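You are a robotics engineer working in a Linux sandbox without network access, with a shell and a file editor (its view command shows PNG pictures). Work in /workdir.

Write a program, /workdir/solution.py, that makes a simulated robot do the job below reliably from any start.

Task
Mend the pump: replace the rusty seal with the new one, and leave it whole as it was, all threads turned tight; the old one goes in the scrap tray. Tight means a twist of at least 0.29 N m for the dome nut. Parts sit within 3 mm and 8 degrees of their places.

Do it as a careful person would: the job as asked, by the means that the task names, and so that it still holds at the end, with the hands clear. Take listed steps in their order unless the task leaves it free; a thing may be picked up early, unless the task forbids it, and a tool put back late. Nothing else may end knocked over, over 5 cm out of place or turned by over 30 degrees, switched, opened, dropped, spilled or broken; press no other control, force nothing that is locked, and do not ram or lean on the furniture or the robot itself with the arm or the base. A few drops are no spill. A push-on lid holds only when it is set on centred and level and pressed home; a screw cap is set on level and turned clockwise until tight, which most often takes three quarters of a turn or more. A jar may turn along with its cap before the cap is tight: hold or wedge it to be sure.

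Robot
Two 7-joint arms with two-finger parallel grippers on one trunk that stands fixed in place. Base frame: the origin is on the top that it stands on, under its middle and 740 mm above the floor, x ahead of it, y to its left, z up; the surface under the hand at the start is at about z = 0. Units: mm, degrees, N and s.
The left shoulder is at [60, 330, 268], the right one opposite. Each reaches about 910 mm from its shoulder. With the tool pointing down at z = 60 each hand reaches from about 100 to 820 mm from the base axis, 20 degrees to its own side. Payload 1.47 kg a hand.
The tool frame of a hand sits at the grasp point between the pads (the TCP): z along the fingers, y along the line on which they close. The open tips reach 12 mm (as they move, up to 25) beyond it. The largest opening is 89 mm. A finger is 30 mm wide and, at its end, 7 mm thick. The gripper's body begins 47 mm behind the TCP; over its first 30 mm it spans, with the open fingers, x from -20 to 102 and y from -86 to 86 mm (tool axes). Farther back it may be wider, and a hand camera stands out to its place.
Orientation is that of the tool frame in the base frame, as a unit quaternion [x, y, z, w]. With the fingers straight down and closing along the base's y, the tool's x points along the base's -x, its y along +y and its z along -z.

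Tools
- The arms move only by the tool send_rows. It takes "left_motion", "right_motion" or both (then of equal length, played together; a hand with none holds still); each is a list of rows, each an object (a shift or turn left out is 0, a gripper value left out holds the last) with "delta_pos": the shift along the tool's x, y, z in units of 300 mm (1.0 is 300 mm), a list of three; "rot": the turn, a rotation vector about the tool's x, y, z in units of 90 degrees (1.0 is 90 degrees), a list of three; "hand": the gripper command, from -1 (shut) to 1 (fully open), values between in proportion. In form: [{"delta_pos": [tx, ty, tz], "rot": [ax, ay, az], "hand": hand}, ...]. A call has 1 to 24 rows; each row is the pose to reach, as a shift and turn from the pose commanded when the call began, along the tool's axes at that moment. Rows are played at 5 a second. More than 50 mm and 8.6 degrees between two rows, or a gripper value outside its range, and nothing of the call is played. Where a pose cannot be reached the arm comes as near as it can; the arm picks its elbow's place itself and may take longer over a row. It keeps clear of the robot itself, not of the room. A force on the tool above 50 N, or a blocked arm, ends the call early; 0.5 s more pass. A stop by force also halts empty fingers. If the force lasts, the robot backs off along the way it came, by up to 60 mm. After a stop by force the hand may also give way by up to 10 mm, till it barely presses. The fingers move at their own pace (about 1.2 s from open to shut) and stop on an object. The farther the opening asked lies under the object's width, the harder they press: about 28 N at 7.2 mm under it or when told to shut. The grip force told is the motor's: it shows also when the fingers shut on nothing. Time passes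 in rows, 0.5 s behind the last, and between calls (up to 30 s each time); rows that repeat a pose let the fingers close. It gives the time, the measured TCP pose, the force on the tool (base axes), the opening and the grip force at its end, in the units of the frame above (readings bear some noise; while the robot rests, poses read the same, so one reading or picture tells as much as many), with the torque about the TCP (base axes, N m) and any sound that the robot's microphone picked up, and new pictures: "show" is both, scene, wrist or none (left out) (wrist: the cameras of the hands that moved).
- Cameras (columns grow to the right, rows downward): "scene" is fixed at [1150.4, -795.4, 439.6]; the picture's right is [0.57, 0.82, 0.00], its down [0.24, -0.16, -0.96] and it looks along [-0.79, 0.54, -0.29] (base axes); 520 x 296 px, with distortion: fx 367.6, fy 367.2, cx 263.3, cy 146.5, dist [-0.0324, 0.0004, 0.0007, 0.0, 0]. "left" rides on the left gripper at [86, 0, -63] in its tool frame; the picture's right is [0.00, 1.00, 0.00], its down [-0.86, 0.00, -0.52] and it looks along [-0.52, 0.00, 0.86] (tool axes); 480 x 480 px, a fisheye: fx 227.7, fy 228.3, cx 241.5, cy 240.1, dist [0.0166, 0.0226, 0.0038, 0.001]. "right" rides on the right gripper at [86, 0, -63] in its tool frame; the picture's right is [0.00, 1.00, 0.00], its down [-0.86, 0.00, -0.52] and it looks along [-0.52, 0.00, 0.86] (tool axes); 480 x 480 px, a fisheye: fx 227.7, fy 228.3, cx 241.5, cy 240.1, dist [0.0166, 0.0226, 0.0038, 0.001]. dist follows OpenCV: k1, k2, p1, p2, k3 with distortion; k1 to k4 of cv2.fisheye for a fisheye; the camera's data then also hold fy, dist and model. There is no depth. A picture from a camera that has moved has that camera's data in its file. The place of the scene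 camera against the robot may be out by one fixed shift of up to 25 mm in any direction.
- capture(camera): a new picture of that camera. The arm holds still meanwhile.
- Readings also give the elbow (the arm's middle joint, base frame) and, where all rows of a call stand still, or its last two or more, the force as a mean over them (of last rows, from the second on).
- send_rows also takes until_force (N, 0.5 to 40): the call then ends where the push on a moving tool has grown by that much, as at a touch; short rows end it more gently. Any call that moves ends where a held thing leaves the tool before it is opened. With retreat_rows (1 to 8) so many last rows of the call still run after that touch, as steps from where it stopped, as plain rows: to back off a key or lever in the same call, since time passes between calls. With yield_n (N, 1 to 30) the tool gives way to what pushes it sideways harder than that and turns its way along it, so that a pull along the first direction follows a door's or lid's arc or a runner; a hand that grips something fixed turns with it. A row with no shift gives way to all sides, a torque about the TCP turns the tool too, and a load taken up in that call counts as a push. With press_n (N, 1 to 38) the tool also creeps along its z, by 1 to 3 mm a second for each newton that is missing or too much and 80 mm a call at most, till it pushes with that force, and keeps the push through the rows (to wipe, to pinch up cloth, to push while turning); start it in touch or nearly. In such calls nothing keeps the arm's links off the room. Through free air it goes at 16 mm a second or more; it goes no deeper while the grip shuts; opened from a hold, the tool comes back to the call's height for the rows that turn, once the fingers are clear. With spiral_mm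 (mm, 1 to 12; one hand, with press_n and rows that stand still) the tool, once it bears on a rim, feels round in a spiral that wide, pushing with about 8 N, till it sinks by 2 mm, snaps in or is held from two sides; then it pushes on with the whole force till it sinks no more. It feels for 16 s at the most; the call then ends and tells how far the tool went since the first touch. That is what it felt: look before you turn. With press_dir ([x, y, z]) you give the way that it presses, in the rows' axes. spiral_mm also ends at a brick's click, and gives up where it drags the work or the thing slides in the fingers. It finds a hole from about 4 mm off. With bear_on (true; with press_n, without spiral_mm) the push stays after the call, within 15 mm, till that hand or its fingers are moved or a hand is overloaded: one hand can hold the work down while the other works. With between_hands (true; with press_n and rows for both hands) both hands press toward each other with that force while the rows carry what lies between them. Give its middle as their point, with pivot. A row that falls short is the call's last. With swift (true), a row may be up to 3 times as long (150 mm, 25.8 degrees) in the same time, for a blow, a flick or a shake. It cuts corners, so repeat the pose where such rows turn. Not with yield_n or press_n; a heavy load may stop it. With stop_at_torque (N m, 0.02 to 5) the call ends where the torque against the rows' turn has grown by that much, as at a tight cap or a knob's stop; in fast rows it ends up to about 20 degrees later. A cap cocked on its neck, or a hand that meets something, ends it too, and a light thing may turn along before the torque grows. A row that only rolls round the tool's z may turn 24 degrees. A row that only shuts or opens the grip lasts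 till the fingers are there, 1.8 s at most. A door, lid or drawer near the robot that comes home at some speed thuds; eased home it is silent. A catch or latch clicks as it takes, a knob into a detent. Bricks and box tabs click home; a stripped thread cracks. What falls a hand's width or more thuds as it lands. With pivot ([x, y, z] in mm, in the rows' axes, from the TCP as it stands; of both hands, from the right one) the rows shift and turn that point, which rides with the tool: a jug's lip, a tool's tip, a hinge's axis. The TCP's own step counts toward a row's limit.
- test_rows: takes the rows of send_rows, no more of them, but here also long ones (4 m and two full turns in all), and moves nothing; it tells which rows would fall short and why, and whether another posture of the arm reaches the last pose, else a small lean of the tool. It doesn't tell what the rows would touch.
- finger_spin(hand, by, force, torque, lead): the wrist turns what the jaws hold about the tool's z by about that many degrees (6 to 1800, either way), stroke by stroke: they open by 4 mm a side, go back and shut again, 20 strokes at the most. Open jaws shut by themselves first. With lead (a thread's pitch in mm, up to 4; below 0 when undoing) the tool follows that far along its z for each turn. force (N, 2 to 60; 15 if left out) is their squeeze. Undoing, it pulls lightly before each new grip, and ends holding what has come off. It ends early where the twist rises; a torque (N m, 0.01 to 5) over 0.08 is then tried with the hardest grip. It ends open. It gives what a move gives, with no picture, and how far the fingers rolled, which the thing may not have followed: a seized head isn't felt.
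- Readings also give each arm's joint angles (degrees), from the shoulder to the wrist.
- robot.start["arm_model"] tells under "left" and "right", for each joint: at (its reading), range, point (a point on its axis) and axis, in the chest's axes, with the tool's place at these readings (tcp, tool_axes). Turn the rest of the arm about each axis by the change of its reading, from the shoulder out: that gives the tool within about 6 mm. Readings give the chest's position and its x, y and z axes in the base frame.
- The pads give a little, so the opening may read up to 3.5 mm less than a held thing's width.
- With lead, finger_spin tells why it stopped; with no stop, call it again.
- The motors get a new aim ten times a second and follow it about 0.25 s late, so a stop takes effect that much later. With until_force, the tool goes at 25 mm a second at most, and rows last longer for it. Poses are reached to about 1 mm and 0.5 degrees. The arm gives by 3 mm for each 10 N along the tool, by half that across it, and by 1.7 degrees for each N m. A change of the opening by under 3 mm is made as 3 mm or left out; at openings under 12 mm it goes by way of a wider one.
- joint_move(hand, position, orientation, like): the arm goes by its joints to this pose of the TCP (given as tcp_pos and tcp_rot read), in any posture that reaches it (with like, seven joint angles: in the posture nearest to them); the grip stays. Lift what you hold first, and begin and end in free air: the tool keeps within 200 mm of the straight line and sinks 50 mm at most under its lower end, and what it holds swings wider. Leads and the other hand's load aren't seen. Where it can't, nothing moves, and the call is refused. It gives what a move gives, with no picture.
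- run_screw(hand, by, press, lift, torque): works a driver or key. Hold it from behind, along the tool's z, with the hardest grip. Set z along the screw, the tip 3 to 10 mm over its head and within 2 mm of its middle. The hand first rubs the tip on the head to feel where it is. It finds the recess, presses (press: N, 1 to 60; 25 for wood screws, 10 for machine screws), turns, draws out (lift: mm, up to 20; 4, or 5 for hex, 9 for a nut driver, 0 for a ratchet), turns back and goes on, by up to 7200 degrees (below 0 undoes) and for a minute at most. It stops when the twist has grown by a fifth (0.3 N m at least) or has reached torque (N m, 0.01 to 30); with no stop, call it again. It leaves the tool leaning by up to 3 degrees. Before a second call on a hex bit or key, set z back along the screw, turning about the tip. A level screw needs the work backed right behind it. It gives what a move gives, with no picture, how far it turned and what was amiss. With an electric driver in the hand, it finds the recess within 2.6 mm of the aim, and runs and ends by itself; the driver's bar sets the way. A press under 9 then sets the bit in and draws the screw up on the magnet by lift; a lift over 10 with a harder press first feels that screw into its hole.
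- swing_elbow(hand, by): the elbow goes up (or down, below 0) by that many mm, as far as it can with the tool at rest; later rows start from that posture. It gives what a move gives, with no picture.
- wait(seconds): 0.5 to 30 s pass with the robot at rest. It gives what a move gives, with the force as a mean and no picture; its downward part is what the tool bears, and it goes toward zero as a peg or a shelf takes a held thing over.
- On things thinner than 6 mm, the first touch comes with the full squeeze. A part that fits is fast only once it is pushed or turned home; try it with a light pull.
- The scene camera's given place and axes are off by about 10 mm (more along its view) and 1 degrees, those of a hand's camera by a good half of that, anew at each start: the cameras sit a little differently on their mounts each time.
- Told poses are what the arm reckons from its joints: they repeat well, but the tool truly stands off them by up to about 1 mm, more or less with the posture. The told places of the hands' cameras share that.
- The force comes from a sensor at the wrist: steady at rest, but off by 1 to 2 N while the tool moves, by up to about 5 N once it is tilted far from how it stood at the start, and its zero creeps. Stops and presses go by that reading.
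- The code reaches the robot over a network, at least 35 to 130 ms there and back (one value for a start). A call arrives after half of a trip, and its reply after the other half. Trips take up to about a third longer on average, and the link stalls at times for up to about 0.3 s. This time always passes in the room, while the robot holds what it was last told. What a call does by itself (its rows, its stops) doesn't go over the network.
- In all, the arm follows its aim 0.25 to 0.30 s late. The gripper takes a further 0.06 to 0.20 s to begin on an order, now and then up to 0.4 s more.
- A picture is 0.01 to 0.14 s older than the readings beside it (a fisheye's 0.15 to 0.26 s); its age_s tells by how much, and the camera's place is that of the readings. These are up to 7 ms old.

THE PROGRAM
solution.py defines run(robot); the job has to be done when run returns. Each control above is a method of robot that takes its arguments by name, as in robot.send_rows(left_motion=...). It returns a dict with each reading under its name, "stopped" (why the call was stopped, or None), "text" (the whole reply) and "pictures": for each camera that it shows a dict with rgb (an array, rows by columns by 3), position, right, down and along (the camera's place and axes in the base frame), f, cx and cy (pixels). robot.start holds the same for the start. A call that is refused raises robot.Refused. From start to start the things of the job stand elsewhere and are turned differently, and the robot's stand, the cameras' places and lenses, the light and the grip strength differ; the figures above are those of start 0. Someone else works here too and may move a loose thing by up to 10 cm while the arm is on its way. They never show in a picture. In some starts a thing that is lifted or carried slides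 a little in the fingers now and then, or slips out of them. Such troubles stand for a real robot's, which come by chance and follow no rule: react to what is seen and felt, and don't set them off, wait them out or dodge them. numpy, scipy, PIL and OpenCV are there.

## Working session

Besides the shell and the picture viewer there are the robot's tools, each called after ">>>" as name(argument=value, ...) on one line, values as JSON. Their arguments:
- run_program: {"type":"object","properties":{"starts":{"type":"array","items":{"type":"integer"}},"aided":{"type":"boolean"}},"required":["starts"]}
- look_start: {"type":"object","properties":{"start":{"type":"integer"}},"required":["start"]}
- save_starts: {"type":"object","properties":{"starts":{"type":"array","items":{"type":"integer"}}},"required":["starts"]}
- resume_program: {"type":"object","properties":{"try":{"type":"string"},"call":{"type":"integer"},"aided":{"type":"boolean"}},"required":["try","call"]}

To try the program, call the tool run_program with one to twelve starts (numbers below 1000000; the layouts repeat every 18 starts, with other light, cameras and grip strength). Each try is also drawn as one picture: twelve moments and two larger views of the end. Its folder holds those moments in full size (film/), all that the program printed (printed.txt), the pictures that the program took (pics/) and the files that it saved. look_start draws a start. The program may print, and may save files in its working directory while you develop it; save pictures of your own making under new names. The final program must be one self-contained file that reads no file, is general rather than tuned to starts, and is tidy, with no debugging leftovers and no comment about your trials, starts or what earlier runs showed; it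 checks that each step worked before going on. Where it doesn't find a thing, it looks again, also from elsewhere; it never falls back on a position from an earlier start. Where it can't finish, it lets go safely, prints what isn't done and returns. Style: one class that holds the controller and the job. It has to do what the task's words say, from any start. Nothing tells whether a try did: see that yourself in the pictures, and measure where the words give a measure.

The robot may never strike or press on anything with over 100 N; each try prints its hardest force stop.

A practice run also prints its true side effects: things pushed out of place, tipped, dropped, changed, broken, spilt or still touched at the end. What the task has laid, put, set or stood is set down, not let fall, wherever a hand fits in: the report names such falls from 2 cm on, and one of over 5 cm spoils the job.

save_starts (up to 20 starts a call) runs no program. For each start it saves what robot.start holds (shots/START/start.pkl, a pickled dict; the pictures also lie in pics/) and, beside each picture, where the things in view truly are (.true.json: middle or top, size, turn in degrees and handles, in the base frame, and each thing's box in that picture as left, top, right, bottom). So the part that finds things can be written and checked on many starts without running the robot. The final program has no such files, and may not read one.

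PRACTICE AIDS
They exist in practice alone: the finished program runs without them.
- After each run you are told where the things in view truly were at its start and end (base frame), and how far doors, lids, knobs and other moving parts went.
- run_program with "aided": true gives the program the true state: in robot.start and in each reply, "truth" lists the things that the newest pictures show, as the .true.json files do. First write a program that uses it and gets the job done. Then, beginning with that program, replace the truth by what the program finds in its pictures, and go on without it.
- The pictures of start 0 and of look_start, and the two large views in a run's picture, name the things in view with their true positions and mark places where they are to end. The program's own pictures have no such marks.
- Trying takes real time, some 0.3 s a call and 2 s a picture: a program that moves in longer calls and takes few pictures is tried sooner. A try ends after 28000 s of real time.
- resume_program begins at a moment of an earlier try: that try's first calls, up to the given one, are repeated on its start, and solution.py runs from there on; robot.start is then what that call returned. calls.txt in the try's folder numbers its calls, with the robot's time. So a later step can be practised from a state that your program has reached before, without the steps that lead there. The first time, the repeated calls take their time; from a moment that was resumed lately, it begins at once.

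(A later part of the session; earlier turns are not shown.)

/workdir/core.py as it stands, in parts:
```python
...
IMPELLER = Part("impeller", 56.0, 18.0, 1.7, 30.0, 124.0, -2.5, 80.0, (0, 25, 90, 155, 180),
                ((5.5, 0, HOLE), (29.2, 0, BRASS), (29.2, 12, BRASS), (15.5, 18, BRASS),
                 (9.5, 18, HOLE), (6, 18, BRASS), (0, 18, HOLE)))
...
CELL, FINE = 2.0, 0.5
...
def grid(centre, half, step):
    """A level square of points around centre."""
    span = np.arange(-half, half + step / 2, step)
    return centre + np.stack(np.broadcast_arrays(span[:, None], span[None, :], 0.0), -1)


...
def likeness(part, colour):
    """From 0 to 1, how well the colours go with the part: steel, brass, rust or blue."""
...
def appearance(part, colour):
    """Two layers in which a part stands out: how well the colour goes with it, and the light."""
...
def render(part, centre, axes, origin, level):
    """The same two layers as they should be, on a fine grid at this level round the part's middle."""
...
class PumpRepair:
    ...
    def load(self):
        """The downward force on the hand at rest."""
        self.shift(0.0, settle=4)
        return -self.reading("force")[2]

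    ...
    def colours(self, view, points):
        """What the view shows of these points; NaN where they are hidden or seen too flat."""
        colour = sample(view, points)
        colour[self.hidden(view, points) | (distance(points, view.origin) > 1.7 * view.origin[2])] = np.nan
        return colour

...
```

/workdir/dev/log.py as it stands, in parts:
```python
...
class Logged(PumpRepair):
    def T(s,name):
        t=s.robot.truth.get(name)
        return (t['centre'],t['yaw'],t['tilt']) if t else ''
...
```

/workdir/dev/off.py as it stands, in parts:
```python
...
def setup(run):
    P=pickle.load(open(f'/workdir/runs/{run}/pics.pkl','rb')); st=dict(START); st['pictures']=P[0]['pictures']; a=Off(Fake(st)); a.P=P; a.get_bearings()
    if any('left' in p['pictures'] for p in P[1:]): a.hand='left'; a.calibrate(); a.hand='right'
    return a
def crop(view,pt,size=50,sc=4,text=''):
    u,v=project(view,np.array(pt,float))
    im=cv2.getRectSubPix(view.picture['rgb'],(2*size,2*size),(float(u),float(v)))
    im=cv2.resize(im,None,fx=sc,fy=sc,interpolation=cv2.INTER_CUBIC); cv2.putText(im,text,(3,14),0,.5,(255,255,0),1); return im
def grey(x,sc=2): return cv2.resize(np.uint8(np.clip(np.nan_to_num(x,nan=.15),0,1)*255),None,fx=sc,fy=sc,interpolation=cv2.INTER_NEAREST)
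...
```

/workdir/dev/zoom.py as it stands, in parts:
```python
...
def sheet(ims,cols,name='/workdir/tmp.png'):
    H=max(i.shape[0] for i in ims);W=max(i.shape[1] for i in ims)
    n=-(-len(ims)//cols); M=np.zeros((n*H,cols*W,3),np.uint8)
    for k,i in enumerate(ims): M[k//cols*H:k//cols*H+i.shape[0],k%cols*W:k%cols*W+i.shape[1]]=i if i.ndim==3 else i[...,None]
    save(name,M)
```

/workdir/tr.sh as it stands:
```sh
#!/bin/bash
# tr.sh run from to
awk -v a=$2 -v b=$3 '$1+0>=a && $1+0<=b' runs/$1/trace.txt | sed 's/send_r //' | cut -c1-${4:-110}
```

```bash
cd /workdir && awk '{ if ($0 ~ /^#/) {if ($2!="test") print} else if ($1+0>=58 && $1+0<=90) print }' runs/044_start39/trace.txt | sed 's/send_r //' | cut -c1-130 | head -90
```

```text
# STEP get_bearings
# axis [ 388.5 -247.9] yaw 44.4 ([389.0, -247.0, 76.0], 135.0, 0) seal [366.  34.] tray [ 529.5 -477.5]
# STEP take_off dome nut
# proud dome nut -0.3 0.0
# axis [ 389. -248.]
# wring 1 [0.16, 0.2, 0.3, 0.12, 0.16, 0.06, 0.12, 0.07] 17.2
58 160.5 r [388.6, -247.7, 172.1] y331 F [0.0, 0.0, 0.2] Tz 0.01 w 26.4 e-286/544 J58/-28/-41 l-0 
59 161.5 r [389.4, -248.2, 172.3] y331 F [0.1, -0.1, 0.3] Tz 0.01 w 26.4 e-286/544 J58/-28/-41 l-0 
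60 162.6 r [389.2, -248.4, 172.2] y331 F [-0.1, 0.0, 0.2] Tz 0.01 w 26.4 e-288/544 J57/-29/-41 l-0 
61 163.7 r [388.6, -247.5, 172.1] y331 F [-0.2, -0.1, 0.0] Tz 0.0 w 26.4 e-286/544 J58/-28/-41 l-0 
62 224.9 finger r [389.3, -247.8, 174.9] y331 F [-0.3, -0.4, 0.3] Tz 0.01 w 26.4 e-281/546 J57/-28/-40 l0  fingers rolled: -720.0 
63 226.0 r [389.4, -247.6, 174.9] y331 F [-0.2, 0.1, 0.1] Tz 0.01 w 26.4 e-285/545 J56/-28/-40 l0 
64 227.0 r [388.4, -248.3, 175.1] y331 F [-0.2, -0.2, 0.2] Tz 0.01 w 26.4 e-289/544 J56/-29/-40 l-0 
65 228.1 r [388.6, -248.3, 175.1] y331 F [-0.2, -0.2, 0.0] Tz 0.01 w 26.4 e-285/545 J56/-28/-40 l0 
66 229.2 r [389.5, -247.7, 174.8] y331 F [-0.1, 0.0, 0.2] Tz 0.01 w 26.4 e-284/545 J56/-28/-40 l0 
67 289.6 finger r [388.9, -248.1, 183.6] y332 F [-0.2, 0.3, -0.2] Tz 0.0 w 16.8 e-291/542 J58/-30/-41 l0 U fingers rolled: -720.0 
# set_down dome nut [ 616. -644.] 161 0.0
68 292.3 r [389.2, -247.5, 200.3] y332 F [0.1, -0.2, -0.1] Tz 0.0 w 16.8 e-296/540 J58/-31/-40 l0 
69 293.6 swing_ r [389.0, -247.5, 199.9] y332 F [0.0, -0.2, -0.2] Tz 0.0 w 16.8 e-268/555 J32/-25/-16 l0 
70 299.2 r [598.1, -522.9, 107.0] y203 F [-0.1, -0.1, -0.2] Tz 0.01 w 16.8 e-61/498 J7/30/-31 l0 
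71 302.2 r [616.8, -643.3, 80.6] y161 F [0.1, 0.1, -0.2] Tz 0.0 w 16.8 e-53/433 J-4/48/-36 l0 
72 303.7 r [617.3, -643.6, 53.0] y161 F [-0.1, 0.0, -0.2] Tz 0.01 w 16.8 e-51/423 J-5/50/-35 l0 
73 306.2 r [617.6, -644.6, 27.8] y161 F [0.5, -0.4, 0.7] Tz 0.01 w 16.8 e-46/410 J-5/53/-35 l0 U
74 307.5 r [616.8, -644.2, 27.8] y161 F [-0.4, 0.2, 1.1] Tz 0.01 w 16.8 e-46/411 J-5/53/-35 l0 U
75 308.5 r [616.9, -644.0, 28.1] y160 F [-0.3, 0.0, -0.2] Tz 0.01 w 16.8 e-45/410 J-4/53/-35 l-0 
76 310.0 r [617.4, -643.5, 28.1] y160 F [-0.4, 0.0, 0.4] Tz 0.01 w 30.4 e-45/410 J-4/53/-35 l-0 
77 311.7 r [617.1, -643.7, 64.1] y160 F [0.2, -0.3, 0.0] Tz 0.01 w 30.4 e-49/426 J-4/50/-36 l-0 
78 312.8 r [616.9, -644.3, 79.9] y160 F [0.3, 0.0, 0.0] Tz 0.01 w 30.4 e-53/431 J-4/48/-36 l-0 
79 314.0 swing_ r [617.3, -643.7, 79.4] y160 F [-0.2, -0.2, -0.3] Tz 0.0 w 30.4 e-91/445 J-16/44/-18 l-0 
80 318.2 r [387.2, -248.6, 198.3] y144 F [0.0, 0.0, -0.2] Tz 0.0 w 0.0 e-259/556 J19/-24/-5 l0 
81 319.3 r [387.5, -248.7, 198.4] y144 F [0.1, -0.5, -0.3] Tz 0.0 w 0.0 e-259/557 J19/-24/-5 l0 
82 320.3 r [387.9, -248.9, 193.8] y144 F [-0.1, -0.2, 0.0] Tz 0.0 w 0.0 e-257/557 J19/-24/-5 l0 
83 321.4 r [388.4, -247.8, 194.6] y144 F [0.1, 0.1, -0.1] Tz 0.0 w 0.0 e-257/557 J19/-24/-5 l0 
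84 322.5 r [388.3, -248.0, 195.7] y144 F [-0.1, -0.2, 0.2] Tz 0.01 w 0.0 e-255/558 J19/-24/-5 l0 
85 323.5 r [389.9, -248.3, 194.5] y144 F [-0.1, -0.3, 0.3] Tz 0.01 w 0.0 e-254/558 J19/-23/-5 l-0 
86 325.0 r [389.7, -248.5, 179.5] y144 F [-0.1, 0.2, 0.4] Tz 0.02 w 0.0 e-249/559 J19/-22/-5 l0 
87 326.2 r [388.8, -247.9, 200.3] y144 F [0.0, -0.1, -0.5] Tz 0.0 w 0.0 e-258/557 J19/-24/-5 l0 
# proud dome nut -6.5 0.0
# STEP take_off impeller
88 327.7 r [388.7, -248.0, 200.2] y144 F [-0.1, -0.3, -0.3] Tz -0.01 w 16.8 e-257/557 J19/-24/-4 l0 
89 328.7 r [388.7, -248.0, 200.1] y144 F [0.0, -0.2, -0.2] Tz -0.01 w 16.8 e-257/557 J19/-24/-4 l0 
90 329.8 r [388.9, -247.9, 194.9] y144 F [-0.3, -0.2, 0.2] Tz 0.0 w 16.8 e-255/558 J19/-24/-4 l0 
# proud impeller 0.0 0.0
# set_down impeller [184.  58.] 202 0.0
# proud impeller -7.2 0.0
# STEP take_off rusty seal
# proud rusty seal 0.3 0.0
# set_down rusty seal [ 536.5 -482.5] 135 0.0
# proud rusty seal -8.1 0.0
# STEP press_on new seal
# proud new seal -7.0 0.0
# locate new seal right [367.  29.  19.] [0. 0. 1.] ([366.0, 30.0, 21.0], -177.0, 0)
# reach new seal [367.  29.  19.] 179 0.0
# proud new seal -7.9 0.0
# locate new seal right [369.2  48.5  14.3] [0.3 0.4 0.9] ([368.0, 49.0, 17.0], 168.0, 37)
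# reach new seal [367.6  38.6  14.3] 261 -15.0
# w 34.1 [368.2  43.9  55.7]
# set_down new seal [ 608. -232.] 140 -15.0
# locate new seal right [ 613.5 -236.     9. ] [0. 0. 1.] ([614.0, -235.0, 9.0], 48.0, 0)
# reach new seal [ 613.5 -236.     9. ] 185 0.0
# w 34.1 [ 612.7 -235.7   25.7]
# proud new seal -0.4 25
# STEP press_on impeller
# proud impeller -7.5 0.0
# locate impeller right [182.  57.   9.] [0. 0. 1.] ([182.0, 57.0, 9.0], -158.0, 0)
# reach impeller [182.  57.   9.] 248 0.0
# w 58.0 [182.3  56.9  22.5]
# proud impeller -0.6 25
# STEP screw_on dome nut
# proud dome nut -7.8 0.0
# locate dome nut right [ 687.5 -683.5   10. ] [0. 0. 1.] ([688.0, -683.0, 10.0], -18.0, 0)
# reach dome nut [ 681.  -675.9   10. ] 131 35.0
# proud dome nut -6.6 0.0
# proud dome nut -6.9 0.0
# proud dome nut -6.3 0.0
# proud dome nut -7.3 0.0
# proud dome nut -6.0 0.0
# locate dome nut left [ 331.  -239.5   18. ] [ 0.  0. -1.] ([691.0, -687.0, 10.0], -20.0, 0)
# reach dome nut [ 321.9 -235.3   18. ] 155 35.0
# proud dome nut -6.9 0.0
# proud dome nut -6.3 0.0
# proud dome nut -6.8 0.0
# proud dome nut -6.1 0.0
# proud dome nut -6.6 0.0
# proud dome nut -6.7 0.0
# proud dome nut -6.2 0.0
# proud dome nut -7.2 0.0
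# STEP let_go
# STEP rest
```

```bash
cd /workdir && ./tr.sh 044_start39 455 560 135 | grep -v captur
```

```text
455 888.7 r [388.5, -248.3, 194.6] y144 F [-0.2, -0.1, -0.1] Tz -0.03 w 0.0 e-277/553 J39/-26/-23 l-0 
456 889.7 r [389.0, -247.5, 195.5] y144 F [-0.1, 0.0, -0.4] Tz -0.04 w 0.0 e-274/554 J39/-25/-23 l-0 
457 890.8 r [389.7, -248.2, 195.7] y144 F [-0.2, 0.1, 0.1] Tz -0.03 w 0.0 e-275/553 J39/-26/-23 l-0 
458 892.5 r [389.6, -248.5, 178.2] y144 F [-0.2, -0.1, -0.3] Tz -0.03 w 0.0 e-269/555 J39/-24/-24 l-0 
459 893.8 r [388.8, -248.6, 199.9] y144 F [-0.3, -0.2, 0.1] Tz -0.04 w 0.0 e-278/553 J38/-26/-23 l-0 
460 898.2 r [615.9, -645.1, 80.9] y56 F [-0.4, -0.3, -0.4] Tz -0.05 w 88.8 e-54/433 J-4/48/-36 l-0 
461 899.3 r [615.9, -644.7, 81.2] y56 F [-0.5, -0.1, 0.1] Tz -0.04 w 88.8 e-55/434 J-4/48/-36 l0 
463 900.7 swing_ r [616.2, -644.5, 81.3] y56 F [-0.3, -0.1, -0.1] Tz -0.03 w 88.8 e-90/448 J-16/43/-19 l0 
464 905.2 r [616.4, -643.8, 80.4] y145 F [-0.4, 0.0, -0.5] Tz -0.04 w 88.8 e-123/451 J-28/42/-2 l-0 
465 906.3 r [616.1, -643.4, 80.2] y145 F [-0.3, -0.2, -0.3] Tz -0.04 w 88.8 e-123/451 J-28/42/-2 l-0 
467 909.8 r [670.2, -671.9, 79.8] y206 F [-0.4, -0.3, -0.3] Tz -0.04 w 88.8 e-128/378 J-33/58/8 l0 
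468 910.8 r [670.1, -672.0, 80.0] y206 F [-0.3, 0.0, 0.1] Tz -0.03 w 88.8 e-128/378 J-33/58/8 l0 
470 915.4 r [670.6, -672.3, 80.2] y295 F [-0.3, 0.1, -0.3] Tz -0.03 w 88.8 e-146/373 J-40/60/22 l-0 
471 916.5 r [670.7, -672.2, 80.2] y295 F [-0.3, -0.1, -0.3] Tz -0.03 w 88.8 e-146/373 J-40/60/22 l-0 
473 926.9 r [656.9, -650.7, 80.9] y168 F [-0.5, -0.1, -0.5] Tz -0.04 w 41.6 e-119/412 J-30/51/2 l0 
474 929.7 r [653.4, -644.6, 82.0] y131 F [-0.2, -0.1, -0.1] Tz -0.03 w 41.6 e-107/420 J-25/49/-5 l0 
475 930.8 r [653.5, -644.6, 82.1] y131 F [-0.4, 0.0, -0.4] Tz -0.04 w 41.6 e-107/420 J-25/49/-5 l0 
476 932.5 r [652.9, -645.4, 82.4] y131 F [-0.5, 0.6, -0.9] Tz -0.04 w 41.6 e-66/471 J-4/38/-25 l35 
477 935.5 r [671.9, -665.4, 41.7] y131 F [-0.2, 0.9, -1.1] Tz -0.07 w 41.6 e-61/435 J-9/46/-22 l35 
478 937.4 r [672.6, -666.0, 28.1] y131 F [-0.6, 0.8, -0.4] Tz -0.06 w 41.6 e-59/427 J-9/48/-22 l35 U
479 938.5 r [672.3, -665.8, 28.1] y131 F [-0.5, 0.8, 2.7] Tz -0.06 w 41.6 e-58/427 J-8/48/-22 l35 
480 939.5 r [671.5, -664.8, 29.9] y131 F [-0.2, 0.7, -1.0] Tz -0.06 w 41.6 e-59/429 J-8/48/-22 l35 
481 940.6 r [671.6, -664.9, 30.0] y131 F [-0.4, 0.7, -1.2] Tz -0.04 w 41.6 e-59/429 J-8/48/-22 l35 
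482 941.7 r [672.7, -665.5, 30.2] y131 F [-0.5, 0.8, -1.0] Tz -0.06 w 41.6 e-59/428 J-9/48/-22 l35 
483 942.7 r [670.8, -665.8, 30.1] y131 F [-0.2, 0.9, -1.2] Tz -0.07 w 41.6 e-63/430 J-10/48/-21 l35 
484 944.4 r [670.9, -665.5, 30.0] y131 F [-0.4, 0.7, -1.2] Tz -0.05 w 41.6 e-59/429 J-9/48/-22 l35 
485 946.1 r [671.3, -665.7, 31.8] y131 F [-0.4, 1.3, 1.2] Tz -0.06 w 0.0 e-59/429 J-8/48/-22 l35 
486 947.7 r [671.2, -665.3, 30.2] y131 F [-0.6, 0.7, -1.5] Tz -0.03 w 42.0 e-58/429 J-8/48/-22 l35 
487 949.4 r [671.5, -665.0, 100.6] y131 F [-0.3, 1.1, -1.0] Tz -0.08 w 42.0 e-75/466 J-8/39/-22 l35 
488 951.1 r [672.0, -664.8, 101.6] y131 F [-0.4, -0.5, -0.3] Tz -0.03 w 42.0 e-109/387 J-27/56/-4 l-0 
489 952.1 r [670.8, -665.1, 80.1] y131 F [-0.7, 0.1, -0.5] Tz -0.05 w 42.0 e-108/383 J-27/57/-4 l-0 
490 956.7 r [389.2, -248.8, 199.9] y144 F [-0.1, -0.1, -0.2] Tz -0.04 w 0.0 e-240/557 J4/-24/9 l0 
491 957.8 r [389.5, -249.0, 199.9] y144 F [-0.1, -0.3, -0.4] Tz -0.04 w 0.0 e-240/557 J4/-24/9 l0 
492 958.9 r [389.0, -248.3, 195.1] y144 F [-0.3, 0.0, -0.3] Tz -0.03 w 0.0 e-239/557 J4/-24/9 l0 
493 960.3 r [389.2, -248.5, 179.4] y144 F [-0.2, -0.1, -0.2] Tz -0.04 w 0.0 e-234/559 J4/-22/9 l0 
494 961.6 r [388.9, -248.7, 199.7] y144 F [-0.3, 0.1, -0.5] Tz -0.03 w 0.0 e-240/557 J4/-24/9 l0 
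495 967.0 r [389.5, -248.5, 220.7] y270 F [-0.6, -0.1, -0.7] Tz -0.05 w 88.8 e-269/555 J26/-25/-11 l-0 
496 970.7 r [389.7, -248.0, 230.7] y329 F [-0.4, 0.0, -0.1] Tz -0.04 w 88.8 e-283/551 J36/-27/-20 l0 
497 971.8 r [389.6, -248.0, 230.6] y329 F [-0.5, -0.2, -0.1] Tz -0.03 w 88.8 e-283/551 J36/-27/-20 l0 
499 976.4 r [389.5, -248.1, 280.1] y239 F [-0.2, -0.5, -0.3] Tz -0.03 w 88.8 e-270/553 J19/-27/-4 l0 
500 977.4 r [389.5, -248.1, 280.0] y239 F [-0.3, -0.3, -0.3] Tz -0.03 w 88.8 e-270/553 J19/-27/-4 l0 
502 982.0 r [388.6, -247.6, 230.3] y149 F [-0.4, -0.1, -0.2] Tz -0.04 w 88.8 e-245/554 J2/-26/11 l-0 
503 983.1 r [388.6, -247.6, 230.4] y149 F [-0.4, 0.0, -0.1] Tz -0.03 w 88.8 e-245/554 J2/-26/11 l-0 
505 987.7 r [388.2, -248.5, 279.2] y59 F [-0.2, 0.0, -0.4] Tz -0.04 w 88.8 e-224/545 J-16/-31/24 l0 
506 988.8 r [388.2, -248.5, 279.2] y59 F [-0.4, -0.1, -0.3] Tz -0.04 w 88.8 e-224/545 J-16/-30/24 l0 
508 994.2 r [400.7, -80.0, 331.0] y166 F [-0.5, -0.1, -0.3] Tz -0.03 w 88.8 e-189/564 J6/-12/27 l0 
509 995.3 r [400.7, -80.2, 331.0] y166 F [-0.4, -0.2, -0.1] Tz -0.03 w 88.8 e-189/564 J6/-12/27 l0 
511 999.1 r [581.9, -420.2, 328.6] y120 F [-0.2, 0.0, -0.4] Tz -0.04 w 88.8 e-134/547 J-14/10/5 l-0 
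512 1000.2 r [581.8, -420.0, 328.6] y120 F [-0.5, -0.2, -0.3] Tz -0.04 w 88.8 e-134/547 J-14/10/5 l-0 
514 1009.9 r [198.2, 119.3, 145.8] y208 F [-0.4, -0.3, -0.4] Tz -0.03 w 88.8 e-106/553 J31/8/43 l-0 
515 1013.3 r [-37.4, 107.0, 80.5] y238 F [-0.4, 0.0, -0.2] Tz -0.04 w 88.8 e-53/530 J38/23/66 l0 
516 1014.4 r [-37.3, 107.1, 80.6] y238 F [-0.6, -0.1, -0.4] Tz -0.04 w 88.8 e-53/530 J38/23/66 l-0 
518 1015.5 swing_ r [-37.3, 107.1, 80.6] y238 F [-0.5, -0.1, -0.1] Tz -0.04 w 88.8 e-53/530 J38/23/66 l-0 
519 1020.0 r [-37.9, 106.0, 79.5] y328 F [-0.3, -0.2, -0.3] Tz -0.03 w 88.8 e8/489 J28/39/78 l0 
520 1021.1 r [-38.0, 105.9, 79.5] y328 F [-0.3, 0.2, -0.2] Tz -0.03 w 88.8 e8/489 J28/39/78 l0 
522 1027.1 swing_ r [-37.9, 106.0, 79.6] y328 F [-0.3, -0.1, 0.2] Tz -0.04 w 88.8 e-47/527 J36/24/67 l0 
523 1027.9 r [-38.2, 105.9, 80.5] y328 F [-0.3, -0.1, -0.2] Tz -0.04 w 88.8 e-47/527 J36/24/67 l-0 
524 1028.9 swing_ r [-38.1, 106.0, 80.5] y328 F [-0.3, -0.1, 0.0] Tz -0.04 w 88.8 e-47/527 J36/24/67 l-0 
525 1034.3 r [327.3, -68.6, 157.4] y203 F [-0.2, 0.1, -0.1] Tz -0.03 w 0.0 e-201/553 J-10/-21/52 l0 
526 1038.0 r [387.2, -250.3, 197.8] y144 F [-0.3, 0.0, 0.0] Tz -0.03 w 0.0 e-191/540 J-29/-31/39 l-0 
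527 1039.1 r [387.4, -250.1, 197.9] y144 F [-0.6, -0.2, -0.4] Tz -0.03 w 0.0 e-191/540 J-29/-31/39 l-0 
528 1040.2 r [387.3, -250.1, 193.0] y144 F [-0.4, 0.0, 0.1] Tz -0.03 w 0.0 e-191/541 J-29/-31/39 l-0 
529 1041.2 r [389.6, -248.1, 194.8] y144 F [0.0, -0.2, -0.1] Tz -0.03 w 0.0 e-189/541 J-29/-30/39 l-0 
530 1042.3 r [388.8, -247.4, 194.7] y144 F [-0.3, 0.1, -0.3] Tz -0.03 w 0.0 e-190/540 J-29/-31/40 l0 
531 1043.3 r [388.6, -248.9, 195.6] y144 F [-0.3, 0.0, -0.1] Tz -0.03 w 0.0 e-190/541 J-29/-31/39 l-0 
532 1045.0 r [388.6, -248.6, 179.1] y144 F [-0.3, 0.1, 0.0] Tz -0.03 w 0.0 e-187/544 J-29/-29/41 l-0 
533 1046.3 r [389.2, -247.5, 199.4] y144 F [-0.3, -0.2, -0.2] Tz -0.03 w 0.0 e-191/540 J-29/-31/39 l0 
534 1047.6 swing_ r [389.1, -247.8, 200.1] y144 F [-0.2, -0.1, 0.2] Tz -0.03 w 0.0 e-230/555 J-4/-25/17 l0 
535 1053.1 r [389.2, -247.3, 220.4] y269 F [-0.4, -0.4, 0.1] Tz -0.02 w 88.8 e-261/555 J18/-25/-4 l-0 
536 1056.8 r [389.2, -247.8, 229.5] y329 F [-0.3, -0.3, -0.3] Tz -0.03 w 88.8 e-275/553 J29/-26/-13 l0 
537 1057.8 r [389.2, -247.9, 229.5] y329 F [-0.3, -0.3, 0.1] Tz -0.03 w 88.8 e-275/553 J29/-26/-13 l0 
539 1062.4 r [388.6, -248.2, 280.5] y239 F [-0.5, -0.2, -0.4] Tz -0.04 w 88.8 e-263/553 J12/-27/2 l-0 
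540 1063.5 r [388.5, -248.3, 280.3] y239 F [-0.2, 0.0, -0.3] Tz -0.03 w 88.8 e-263/553 J12/-27/2 l-0 
542 1068.1 r [389.3, -248.2, 229.5] y149 F [-0.4, 0.0, 0.0] Tz -0.03 w 88.8 e-235/552 J-4/-27/16 l0 
543 1069.2 r [389.5, -248.2, 229.9] y149 F [-0.5, -0.1, 0.1] Tz -0.02 w 88.8 e-235/552 J-4/-27/16 l0 
545 1073.8 r [389.1, -247.9, 280.4] y59 F [-0.5, -0.2, -0.2] Tz -0.04 w 88.8 e-211/540 J-23/-32/30 l0 
546 1074.8 r [389.0, -248.0, 280.2] y59 F [-0.5, -0.5, -0.5] Tz -0.03 w 88.8 e-211/540 J-23/-32/30 l0 
548 1080.2 r [399.7, -79.2, 330.8] y167 F [-0.5, -0.1, 0.0] Tz -0.02 w 88.8 e-189/563 J1/-13/32 l0 
549 1081.3 r [399.8, -79.4, 330.7] y166 F [-0.5, 0.2, -0.1] Tz -0.03 w 88.8 e-189/563 J0/-13/32 l0 
551 1082.4 swing_ r [399.8, -79.4, 330.7] y166 F [-0.4, 0.0, 0.1] Tz -0.03 w 88.8 e-189/563 J0/-13/32 l0 
552 1086.0 r [579.1, -421.2, 328.4] y120 F [-0.4, -0.1, -0.2] Tz -0.02 w 88.8 e-138/548 J-19/10/10 l-0 
553 1087.1 r [579.0, -420.7, 328.4] y120 F [-0.3, -0.3, -0.1] Tz -0.02 w 88.8 e-139/548 J-19/10/10 l-0 
555 1096.9 r [197.2, 116.5, 146.4] y208 F [0.0, 0.1, 0.2] Tz -0.02 w 88.8 e-105/553 J22/8/52 l0 
556 1100.4 r [-38.0, 105.5, 81.0] y238 F [-0.5, -0.2, -0.4] Tz -0.04 w 88.8 e-52/530 J36/23/67 l0 
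557 1101.5 r [-37.9, 105.7, 81.1] y238 F [-0.3, -0.3, -0.4] Tz -0.03 w 88.8 e-52/530 J36/23/67 l0 
559 1102.6 swing_ r [-37.9, 105.6, 81.0] y238 F [-0.4, -0.4, -0.4] Tz -0.03 w 88.8 e-52/530 J36/23/67 l0 
560 1107.0 r [-38.4, 106.2, 79.7] y328 F [-0.2, -0.3, -0.3] Tz -0.03 w 88.8 e11/487 J28/40/78 l-0 
```

```bash
cd /workdir && cat dev/off.py dev/cache.py dev/scen.py; cat dev/t8.py; ls -la runs/044_start64/pics.pkl
```

```text
import pickle,time,re,sys,glob
from core import *
from dev.zoom import sheet
np.set_printoptions(precision=1,suppress=True,linewidth=200)
PARTS={x.name:x for x in(NUT,IMPELLER,NEW_SEAL,OLD_SEAL)}
START=pickle.load(open('/workdir/shots/0/start.pkl','rb'))
def T(p): return {t['name']:t for t in p['truth'] or [] if 'centre' in t}
class Fake:
    def __init__(s,st): s.start=st
class Off(PumpRepair):
    def use(s,h): s.hand=h
    def reachable(s,*a): return True
    def V(s,ps):
        ps=[s.P[p] if isinstance(p,int) else p for p in ps]
        return [make_view(q,*s.camera.get(h,())) for p in ps for h,q in p['pictures'].items()]
    def look_round_pump(s): return s.V([p for p in s.P[1:] if s.hand in p['pictures']][:4])
    def look_over_bench(s): return s.V(s.P[5:7])
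def setup(run):
    P=pickle.load(open(f'/workdir/runs/{run}/pics.pkl','rb')); st=dict(START); st['pictures']=P[0]['pictures']; a=Off(Fake(st)); a.P=P; a.get_bearings()
    if any('left' in p['pictures'] for p in P[1:]): a.hand='left'; a.calibrate(); a.hand='right'
    return a
def crop(view,pt,size=50,sc=4,text=''):
    u,v=project(view,np.array(pt,float))
    im=cv2.getRectSubPix(view.picture['rgb'],(2*size,2*size),(float(u),float(v)))
    im=cv2.resize(im,None,fx=sc,fy=sc,interpolation=cv2.INTER_CUBIC); cv2.putText(im,text,(3,14),0,.5,(255,255,0),1); return im
def grey(x,sc=2): return cv2.resize(np.uint8(np.clip(np.nan_to_num(x,nan=.15),0,1)*255),None,fx=sc,fy=sc,interpolation=cv2.INTER_NEAREST)
def rgb(c,sc=2): return cv2.resize(np.uint8(np.clip(np.nan_to_num(np.exp(c)),0,255)),None,fx=sc,fy=sc,interpolation=cv2.INTER_NEAREST)
from dev.nutdata import *
import os
def light(a):
    a.P=None; a.first_survey=None; a.robot=None; a.now=None; return a
def get(r):
    f=f'/workdir/dev/cache_{r}.pkl'
    if not os.path.exists(f):
        D=[]
        for n in PARTS:
            D+=[(n,)+d for d in pairs([r],n)[:9]]
        if r=='029_start4': a=D[0][3]; D.append(('impeller',r,17,a,a.V([17,18]),dict(centre=[690,-433,9],tilt=180,yaw=0)))
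        for d in D: light(d[3])
        pickle.dump(D,open(f,'wb'))
    return pickle.load(open(f,'rb'))
R=['018_start0','018_start2','018_start7','019_start0','025_start7','029_start4']+['026_start%d'%k for k in(4,13,5,10,12,14)]+os.environ.get('MORE','').split()
def data(n): return [d[1:] for r in R for d in get(r) if d[0]==n]


ATTEMPTS=5
class Restored(Logged):
    def restore(s,run):
        P=pickle.load(open(f'/workdir/runs/{run}/pics.pkl','rb'))
        keep=s.robot.start; st=dict(keep); st['pictures']=P[0]['pictures']; s.robot.start=st
        V=lambda ps:[make_view(p['pictures']['right'],*s.camera.get('right',())) for p in ps]
        s.hand='right'; s.look_round_pump=lambda:V(P[1:5]); s.look_over_bench=lambda:V(P[5:7])
        s.get_bearings(); del s.look_round_pump,s.look_over_bench; s.robot.start=keep
        s.robot.pics=P[:7]
    def drop(s,part,xy,z=0.,yaw=None,lean=0.):
        try: s.travel(xy,yaw,z)
        except Setback: s.say('REAL SLIP',s.pos); return
        if lean: s.move(lean=lean)
        s.say('DROP',part.name,s.pos); s.shift(0.,opening=part.width+10,settle=3); s.holding=None; s.lies_at[part]=s.pos[:2]
        s.robot.wait(seconds=2)
from dev.cache import *
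ims=[]
for n,r,i,a,V,t in get('029_start4'):
    if t['tilt']!=90 or n!='impeller': continue
    c=np.array(t['centre'],float); pts=grid(c,64,FINE)
    for v in V:
        L=appearance(IMPELLER,a.colours(v,pts)); ims+=[grey(.5+L[22:-22,22:-22,k],1) for k in(0,1)]
        for yaw in (90,-90):
            axes=Rotation.from_euler('ZY',[yaw,90],degrees=True).as_matrix(); M=render(IMPELLER,c,axes,v.origin,c[2])
            print(i,yaw,np.array([cv2.filter2D(L[...,k],-1,M[...,k]/np.linalg.norm(M[...,k]))[112:145,112:145].max() for k in(0,1)]))
            ims+=[grey(.5+M[...,k],1) for k in(0,1)]
sheet([np.dstack([x]*3) for x in ims],6)
-rw-r--r-- 1 agent agent 69150072 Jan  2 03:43 runs/044_start64/pics.pkl
```

```bash
cd /workdir && ./tr.sh 044_start64 355 420 200 | grep -v captur; python - <<'E'
import pickle
for r in ('044_start39','044_start64'):
    P=pickle.load(open(f'runs/{r}/pics.pkl','rb')); last=None
    for p in P:
        for t in p['truth'] or []:
            if t['name']=='leaflet' and 'centre' in t:
                k=(t['centre'],t['yaw'])
                if k!=last: print(r,p['n'],k); last=k
E
```

```text
355 737.0 r [388.1, -247.6, 159.9] y144 F [0.8, 0.2, 0.8] Tz 0.0 w 16.5 e-254/559 J34/-22/-19 l-0 
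356 738.9 r [388.6, -247.5, 199.9] y144 F [0.9, -0.2, 0.7] Tz 0.01 w 16.5 e-273/554 J35/-25/-19 l-0 
357 741.5 r [317.6, -38.0, 101.9] y134 F [1.0, -0.1, 1.0] Tz 0.01 w 88.8 e-156/564 J46/-3/2 l0 
358 742.6 r [317.7, -38.1, 102.0] y134 F [1.0, 0.0, 1.0] Tz 0.01 w 88.8 e-156/564 J46/-3/2 l-0 
360 747.2 r [317.5, -37.9, 101.5] y223 F [0.8, 0.3, 0.8] Tz 0.01 w 88.8 e-155/563 J48/-3/1 l-0 
361 748.2 r [317.5, -37.9, 101.5] y223 F [0.9, 0.1, 1.0] Tz 0.01 w 88.8 e-155/563 J48/-3/1 l-0 
363 761.1 r [342.1, -47.4, 118.8] y159 F [0.9, 0.0, 0.6] Tz 0.0 w 79.9 e-158/564 J42/-4/2 l-0 
364 762.2 r [342.0, -47.5, 118.7] y159 F [0.8, 0.0, 0.7] Tz 0.0 w 79.9 e-158/564 J42/-4/2 l-0 
365 764.1 r [342.3, -47.4, 94.0] y159 F [1.3, -0.2, 1.9] Tz 0.02 w 79.9 e-95/549 J42/9/-8 l-25 
366 767.7 r [317.4, -37.8, 38.8] y159 F [0.8, -0.1, 1.7] Tz 0.03 w 79.9 e-68/539 J44/14/-5 l-25 
367 769.7 r [317.8, -37.4, 20.1] y159 F [0.9, -0.5, 2.9] Tz 0.0 w 79.9 e-54/532 J43/17/-4 l-25 U
368 770.9 r [317.8, -37.8, 20.2] y159 F [1.1, 0.0, 2.1] Tz 0.02 w 79.9 e-54/532 J43/17/-4 l-25 U
369 772.0 r [317.2, -38.6, 26.8] y159 F [1.1, -0.1, 1.8] Tz 0.03 w 79.9 e-60/535 J43/16/-4 l-25 
370 773.6 r [317.3, -38.6, 26.7] y159 F [0.9, -0.1, 1.7] Tz 0.02 w 79.9 e-60/535 J43/16/-4 l-25 
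371 775.9 r [317.4, -38.5, 26.8] y159 F [1.2, 0.0, 1.7] Tz 0.03 w 57.8 e-60/535 J43/16/-4 l-25 
372 777.2 r [316.9, -39.0, 41.7] y159 F [1.1, -0.2, -0.1] Tz 0.02 w 57.8 e-71/541 J43/14/-4 l-25 
373 778.8 r [317.1, -38.7, 41.7] y159 F [1.3, -0.3, -0.1] Tz 0.02 w 57.8 e-71/540 J43/14/-4 l-25 
374 781.6 r [344.8, -49.4, 105.3] y159 F [1.2, -0.1, -0.3] Tz 0.03 w 57.8 e-99/551 J41/8/-7 l-25 
375 783.5 r [344.2, -49.1, 122.1] y158 F [0.8, -0.1, -0.7] Tz 0.01 w 57.8 e-160/564 J46/-4/-2 l-0 
376 788.4 r [314.3, -55.9, 119.7] y258 F [1.0, 0.1, -1.1] Tz 0.0 w 57.8 e-181/566 J51/-8/-4 l-0 
377 791.8 r [315.5, -55.6, 129.5] y259 F [4.7, -0.3, 0.6] Tz 0.6 w 57.8 e-267/405 J107/-64/-81 l58 U the right forearm leant on something, up to 38 N stopped in row 9 (right hand): the arm was blocked
378 794.6 r [315.3, -55.6, 199.5] y259 F [5.0, -0.3, 0.9] Tz 0.67 w 57.8 e-327/442 J90/-59/-58 l62 
379 797.1 r [315.7, -55.3, 199.7] y259 F [1.1, 0.2, -0.7] Tz 0.01 w 57.8 e-222/564 J43/-16/4 l-0 
380 799.0 r [314.2, -56.7, 118.9] y259 F [1.0, 0.0, -0.5] Tz 0.01 w 57.8 e-182/566 J43/-8/4 l-0 
381 801.5 r [314.7, -56.6, 119.0] y258 F [4.9, -0.2, 0.8] Tz 0.65 w 57.8 e-228/552 J82/-21/-54 l62 
382 803.9 r [313.9, -56.4, 51.1] y259 F [5.0, -0.3, 1.1] Tz 0.67 w 57.8 e-98/550 J87/11/-60 l62 
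383 806.1 r [314.7, -55.7, 29.5] y259 F [4.9, -0.4, 2.7] Tz 0.67 w 57.8 e-59/530 J84/21/-54 l62 U
384 807.2 r [314.5, -56.3, 29.2] y258 F [5.1, 0.0, 2.9] Tz 0.69 w 57.8 e-59/530 J84/21/-54 l62 U
385 808.1 r [314.5, -56.4, 29.6] y258 F [5.0, -0.1, 0.7] Tz 0.66 w 57.8 e-60/531 J83/21/-54 l62 
386 809.5 r [314.5, -56.3, 29.7] y258 F [5.2, -0.2, 2.7] Tz 0.69 w 71.3 e-60/531 J83/21/-54 l62 
387 811.2 r [314.1, -56.1, 65.1] y258 F [4.9, -0.2, 2.4] Tz 0.65 w 71.3 e-127/559 J87/4/-61 l62 
388 812.9 r [314.9, -56.7, 134.8] y258 F [4.9, -0.1, 2.5] Tz 0.65 w 71.3 e-252/542 J82/-28/-54 l62 
389 815.3 r [315.7, -57.6, 134.2] y259 F [1.1, 0.0, 0.8] Tz 0.02 w 71.3 e-192/566 J39/-10/8 l-0 
390 816.2 r [314.5, -56.5, 118.4] y259 F [1.0, 0.1, 0.6] Tz 0.01 w 71.3 e-182/566 J39/-8/8 l0 
391 821.7 r [388.4, -248.2, 200.5] y144 F [1.0, 0.3, 0.7] Tz 0.01 w 16.8 e-248/557 J10/-24/4 l-0 
392 822.7 r [388.3, -248.1, 200.5] y144 F [1.0, 0.3, 0.6] Tz 0.0 w 16.8 e-248/557 J10/-24/4 l0 
393 823.8 r [388.0, -247.9, 195.3] y144 F [1.2, 0.0, 1.0] Tz 0.02 w 16.8 e-245/557 J10/-24/4 l0 
394 824.9 r [389.4, -247.1, 194.1] y144 F [1.1, 0.1, 1.0] Tz 0.01 w 16.8 e-245/558 J10/-23/4 l0 
395 825.9 r [388.3, -248.0, 195.1] y144 F [1.1, -0.1, 0.6] Tz 0.01 w 16.8 e-246/557 J10/-24/4 l0 
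396 827.0 r [388.3, -247.9, 195.1] y144 F [1.0, 0.1, 0.6] Tz 0.01 w 16.8 e-246/557 J10/-24/4 l0 
397 829.5 r [388.3, -247.3, 160.1] y144 F [1.1, 0.0, 0.9] Tz 0.02 w 16.8 e-233/561 J10/-20/4 l0 
398 831.3 r [388.9, -247.0, 200.2] y144 F [0.9, 0.0, 0.6] Tz 0.01 w 16.8 e-247/557 J10/-24/4 l0 
399 834.0 r [316.8, -37.7, 101.2] y134 F [1.1, -0.1, 0.8] Tz 0.02 w 88.8 e-156/563 J20/-4/29 l-0 
400 835.1 r [317.0, -38.2, 101.4] y134 F [1.2, 0.1, 0.9] Tz 0.01 w 88.8 e-156/563 J20/-4/29 l-0 
402 839.6 r [318.0, -38.6, 100.8] y224 F [1.2, 0.1, 0.7] Tz 0.01 w 88.8 e-154/563 J23/-3/25 l-0 
403 840.7 r [318.0, -38.6, 100.9] y223 F [0.9, 0.1, 0.7] Tz 0.01 w 88.8 e-154/563 J23/-3/25 l-0 
405 852.0 r [319.5, -16.3, 107.5] y260 F [1.0, -0.3, 0.7] Tz 0.0 w 79.5 e-144/562 J25/-1/25 l0 
406 853.1 r [319.6, -16.5, 107.6] y260 F [1.0, -0.2, 0.7] Tz 0.0 w 79.5 e-144/562 J25/-1/25 l0 
407 854.6 r [319.3, -16.6, 107.8] y260 F [0.7, 0.4, -0.1] Tz -0.03 w 79.5 e-61/536 J31/16/26 l-25 
408 857.6 r [315.8, -37.0, 63.7] y260 F [0.7, 0.0, 0.0] Tz -0.03 w 79.5 e-52/531 J30/18/25 l-25 
409 860.1 r [316.2, -36.8, 29.8] y260 F [0.6, -0.1, 0.0] Tz -0.03 w 79.5 e-31/519 J31/23/24 l-25 
410 861.1 r [315.5, -36.8, 36.4] y260 F [0.7, 0.0, -0.1] Tz -0.03 w 79.5 e-36/522 J31/22/24 l-25 
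411 862.8 r [315.6, -36.8, 36.3] y260 F [0.8, 0.0, 0.1] Tz -0.04 w 79.5 e-36/522 J31/22/24 l-25 
412 864.5 r [315.6, -36.8, 36.3] y260 F [0.6, -0.1, 0.1] Tz -0.03 w 56.8 e-36/522 J31/22/24 l-25 
413 865.7 r [315.5, -37.0, 51.3] y260 F [0.6, 0.0, -1.7] Tz -0.03 w 56.8 e-45/527 J31/20/25 l-25 
414 867.4 r [315.7, -37.1, 51.2] y260 F [0.5, 0.1, -1.8] Tz -0.03 w 56.8 e-45/527 J31/20/25 l-25 
415 870.2 r [320.9, -8.2, 114.5] y260 F [0.6, -0.3, -1.6] Tz -0.04 w 56.8 e-56/533 J32/18/26 l-25 
416 871.7 r [321.0, -8.3, 114.5] y260 F [1.0, -0.2, -0.8] Tz 0.01 w 56.8 e-141/561 J24/-0/27 l0 
417 876.0 r [302.0, -37.3, 94.3] y179 F [0.9, -0.1, -0.8] Tz 0.01 w 56.8 e-159/564 J22/-4/29 l-0 
418 878.0 r [302.3, -37.8, 94.9] y179 F [3.5, -0.1, -1.9] Tz 0.01 w 56.8 e-184/559 J-0/-12/69 l50 
419 879.9 r [301.5, -37.1, 53.3] y179 F [3.5, -0.3, -1.9] Tz 0.03 w 56.8 e-85/544 J-0/17/71 l50 
420 882.4 r [302.2, -36.4, 25.5] y179 F [3.6, 0.5, -0.6] Tz 0.0 w 56.8 e-45/522 J7/26/63 l50 U
044_start39 0 ([334.0, -604.0, 133.0], 123.0)
044_start39 602 ([325.0, -610.0, 133.0], 121.0)
044_start39 606 ([323.0, -612.0, 133.0], 120.0)
044_start64 0 ([294.0, -578.0, 133.0], 114.0)
```

```bash
cd /workdir && cat dev/nutdata.py dev/zoom.py; cat > dev/u1.py <<'E'
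from dev.off import *
a=setup('044_start64')
idx=[i for i,p in enumerate(a.P) if p['tag']=='locate impeller']
ims=[]
for i in idx[:10:2]:
    t=T(a.P[i+1]).get('impeller') or T(a.P[i]).get('impeller')
    for v in a.V([i,i+1]):
        ims.append(crop(v,t['centre'],60,2,'%d tilt %s'%(a.P[i]['n'],t['tilt'])))
sheet(ims,4)
E
python -m dev.u1
```

```text
from dev.off import *
def pairs(runs,name):
    out=[]
    for r in runs:
        a=setup(r); P=a.P; i=7
        while i<len(P)-1:
            p,q=P[i],P[i+1]; t,u=T(p).get(name),T(q).get(name)
            h=list(p['pictures'])[0]
            if p['tag']=='locate '+name and q['tag']==p['tag'] and t and u and t['centre']==u['centre'] and p['now'][h+'_tcp_pos'][2]<215:
                d=[np.linalg.norm(np.array(x['now'][h+'_tcp_pos'][:2])-t['centre'][:2]) for x in(p,q)]
                if max(d)<32: out.append((r,i,a,a.V([i,i+1]),t))
                i+=2
            else: i+=1
    return out
import pickle,sys,numpy as np,cv2
sys.path.insert(0,'/workdir')
from geo import *
def crops(run,tags,name,size=50,sc=5):
    out=[]
    for p in pickle.load(open(f'/workdir/runs/{run}/pics.pkl','rb')):
        if not any(p['tag'].startswith(t) for t in tags): continue
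        T={t['name']:t for t in p['truth'] or [] if 'centre' in t}
        if name not in T: continue
        for c,q in p['pictures'].items():
            u,v=project(q,T[name]['centre'])[0]
            im=cv2.getRectSubPix(q['rgb'],(2*size,2*size),(float(u),float(v)))
            im=cv2.resize(im,None,fx=sc,fy=sc,interpolation=cv2.INTER_CUBIC); cv2.putText(im,f"{run[4:]} {p['n']} {p['tag']}",(3,14),0,.5,(255,255,0),1); out.append(im)
    return out
def sheet(ims,cols,name='/workdir/tmp.png'):
    H=max(i.shape[0] for i in ims);W=max(i.shape[1] for i in ims)
    n=-(-len(ims)//cols); M=np.zeros((n*H,cols*W,3),np.uint8)
    for k,i in enumerate(ims): M[k//cols*H:k//cols*H+i.shape[0],k%cols*W:k%cols*W+i.shape[1]]=i if i.ndim==3 else i[...,None]
    save(name,M)
```

View /workdir/tmp.png

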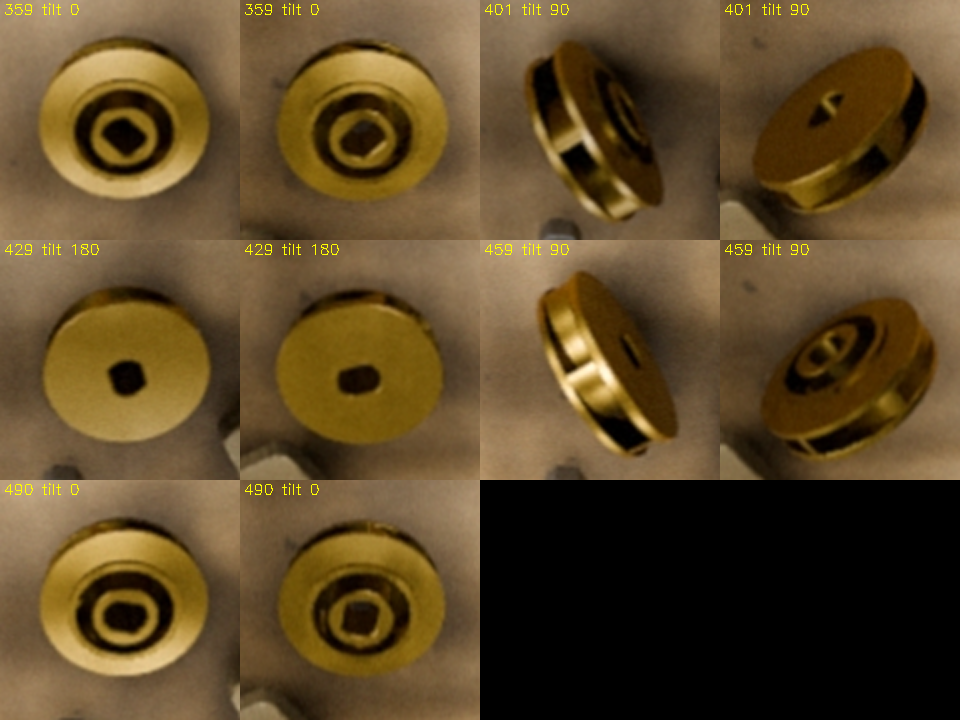

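```bash
cd /workdir && cat > dev/u2.py <<'E'
from dev.off import *
a=setup('044_start64')
idx=[i for i,p in enumerate(a.P) if p['tag']=='locate impeller']
ims=[]
for i in (idx[0],idx[4]):
    t=T(a.P[i+1]).get('impeller'); c=np.array(t['centre'],float); pts=grid(c,64,FINE)
    for v in a.V([i,i+1]):
        col=a.colours(v,pts)
        L=appearance(IMPELLER,col); ims+=[grey(likeness(IMPELLER,col)[22:-22,22:-22],1)]+[grey(.5+L[22:-22,22:-22,k],1) for k in(0,1)]
        for tilt in (0,180):
            axes=Rotation.from_euler('ZY',[0,tilt],degrees=True).as_matrix(); M=render(IMPELLER,c,axes,v.origin,c[2])
            print(i,t['tilt'],tilt,np.array([cv2.filter2D(L[...,k],-1,M[...,k]/np.linalg.norm(M[...,k]))[112:145,112:145].max() for k in(0,1)]))
            ims+=[grey(.5+M[...,k],1) for k in(0,1)]
sheet([np.dstack([x]*3) for x in ims],7)
E
python -m dev.u2
```

```text
19 0 0 [4.2 8.8]
19 0 180 [7.8 5.9]
19 0 0 [4.9 6.4]
19 0 180 [10.6  5.2]
23 180 0 [2.8 4.2]
23 180 180 [6.2 6.8]
23 180 0 [2.8 3.2]
23 180 180 [5.7 5.3]
```

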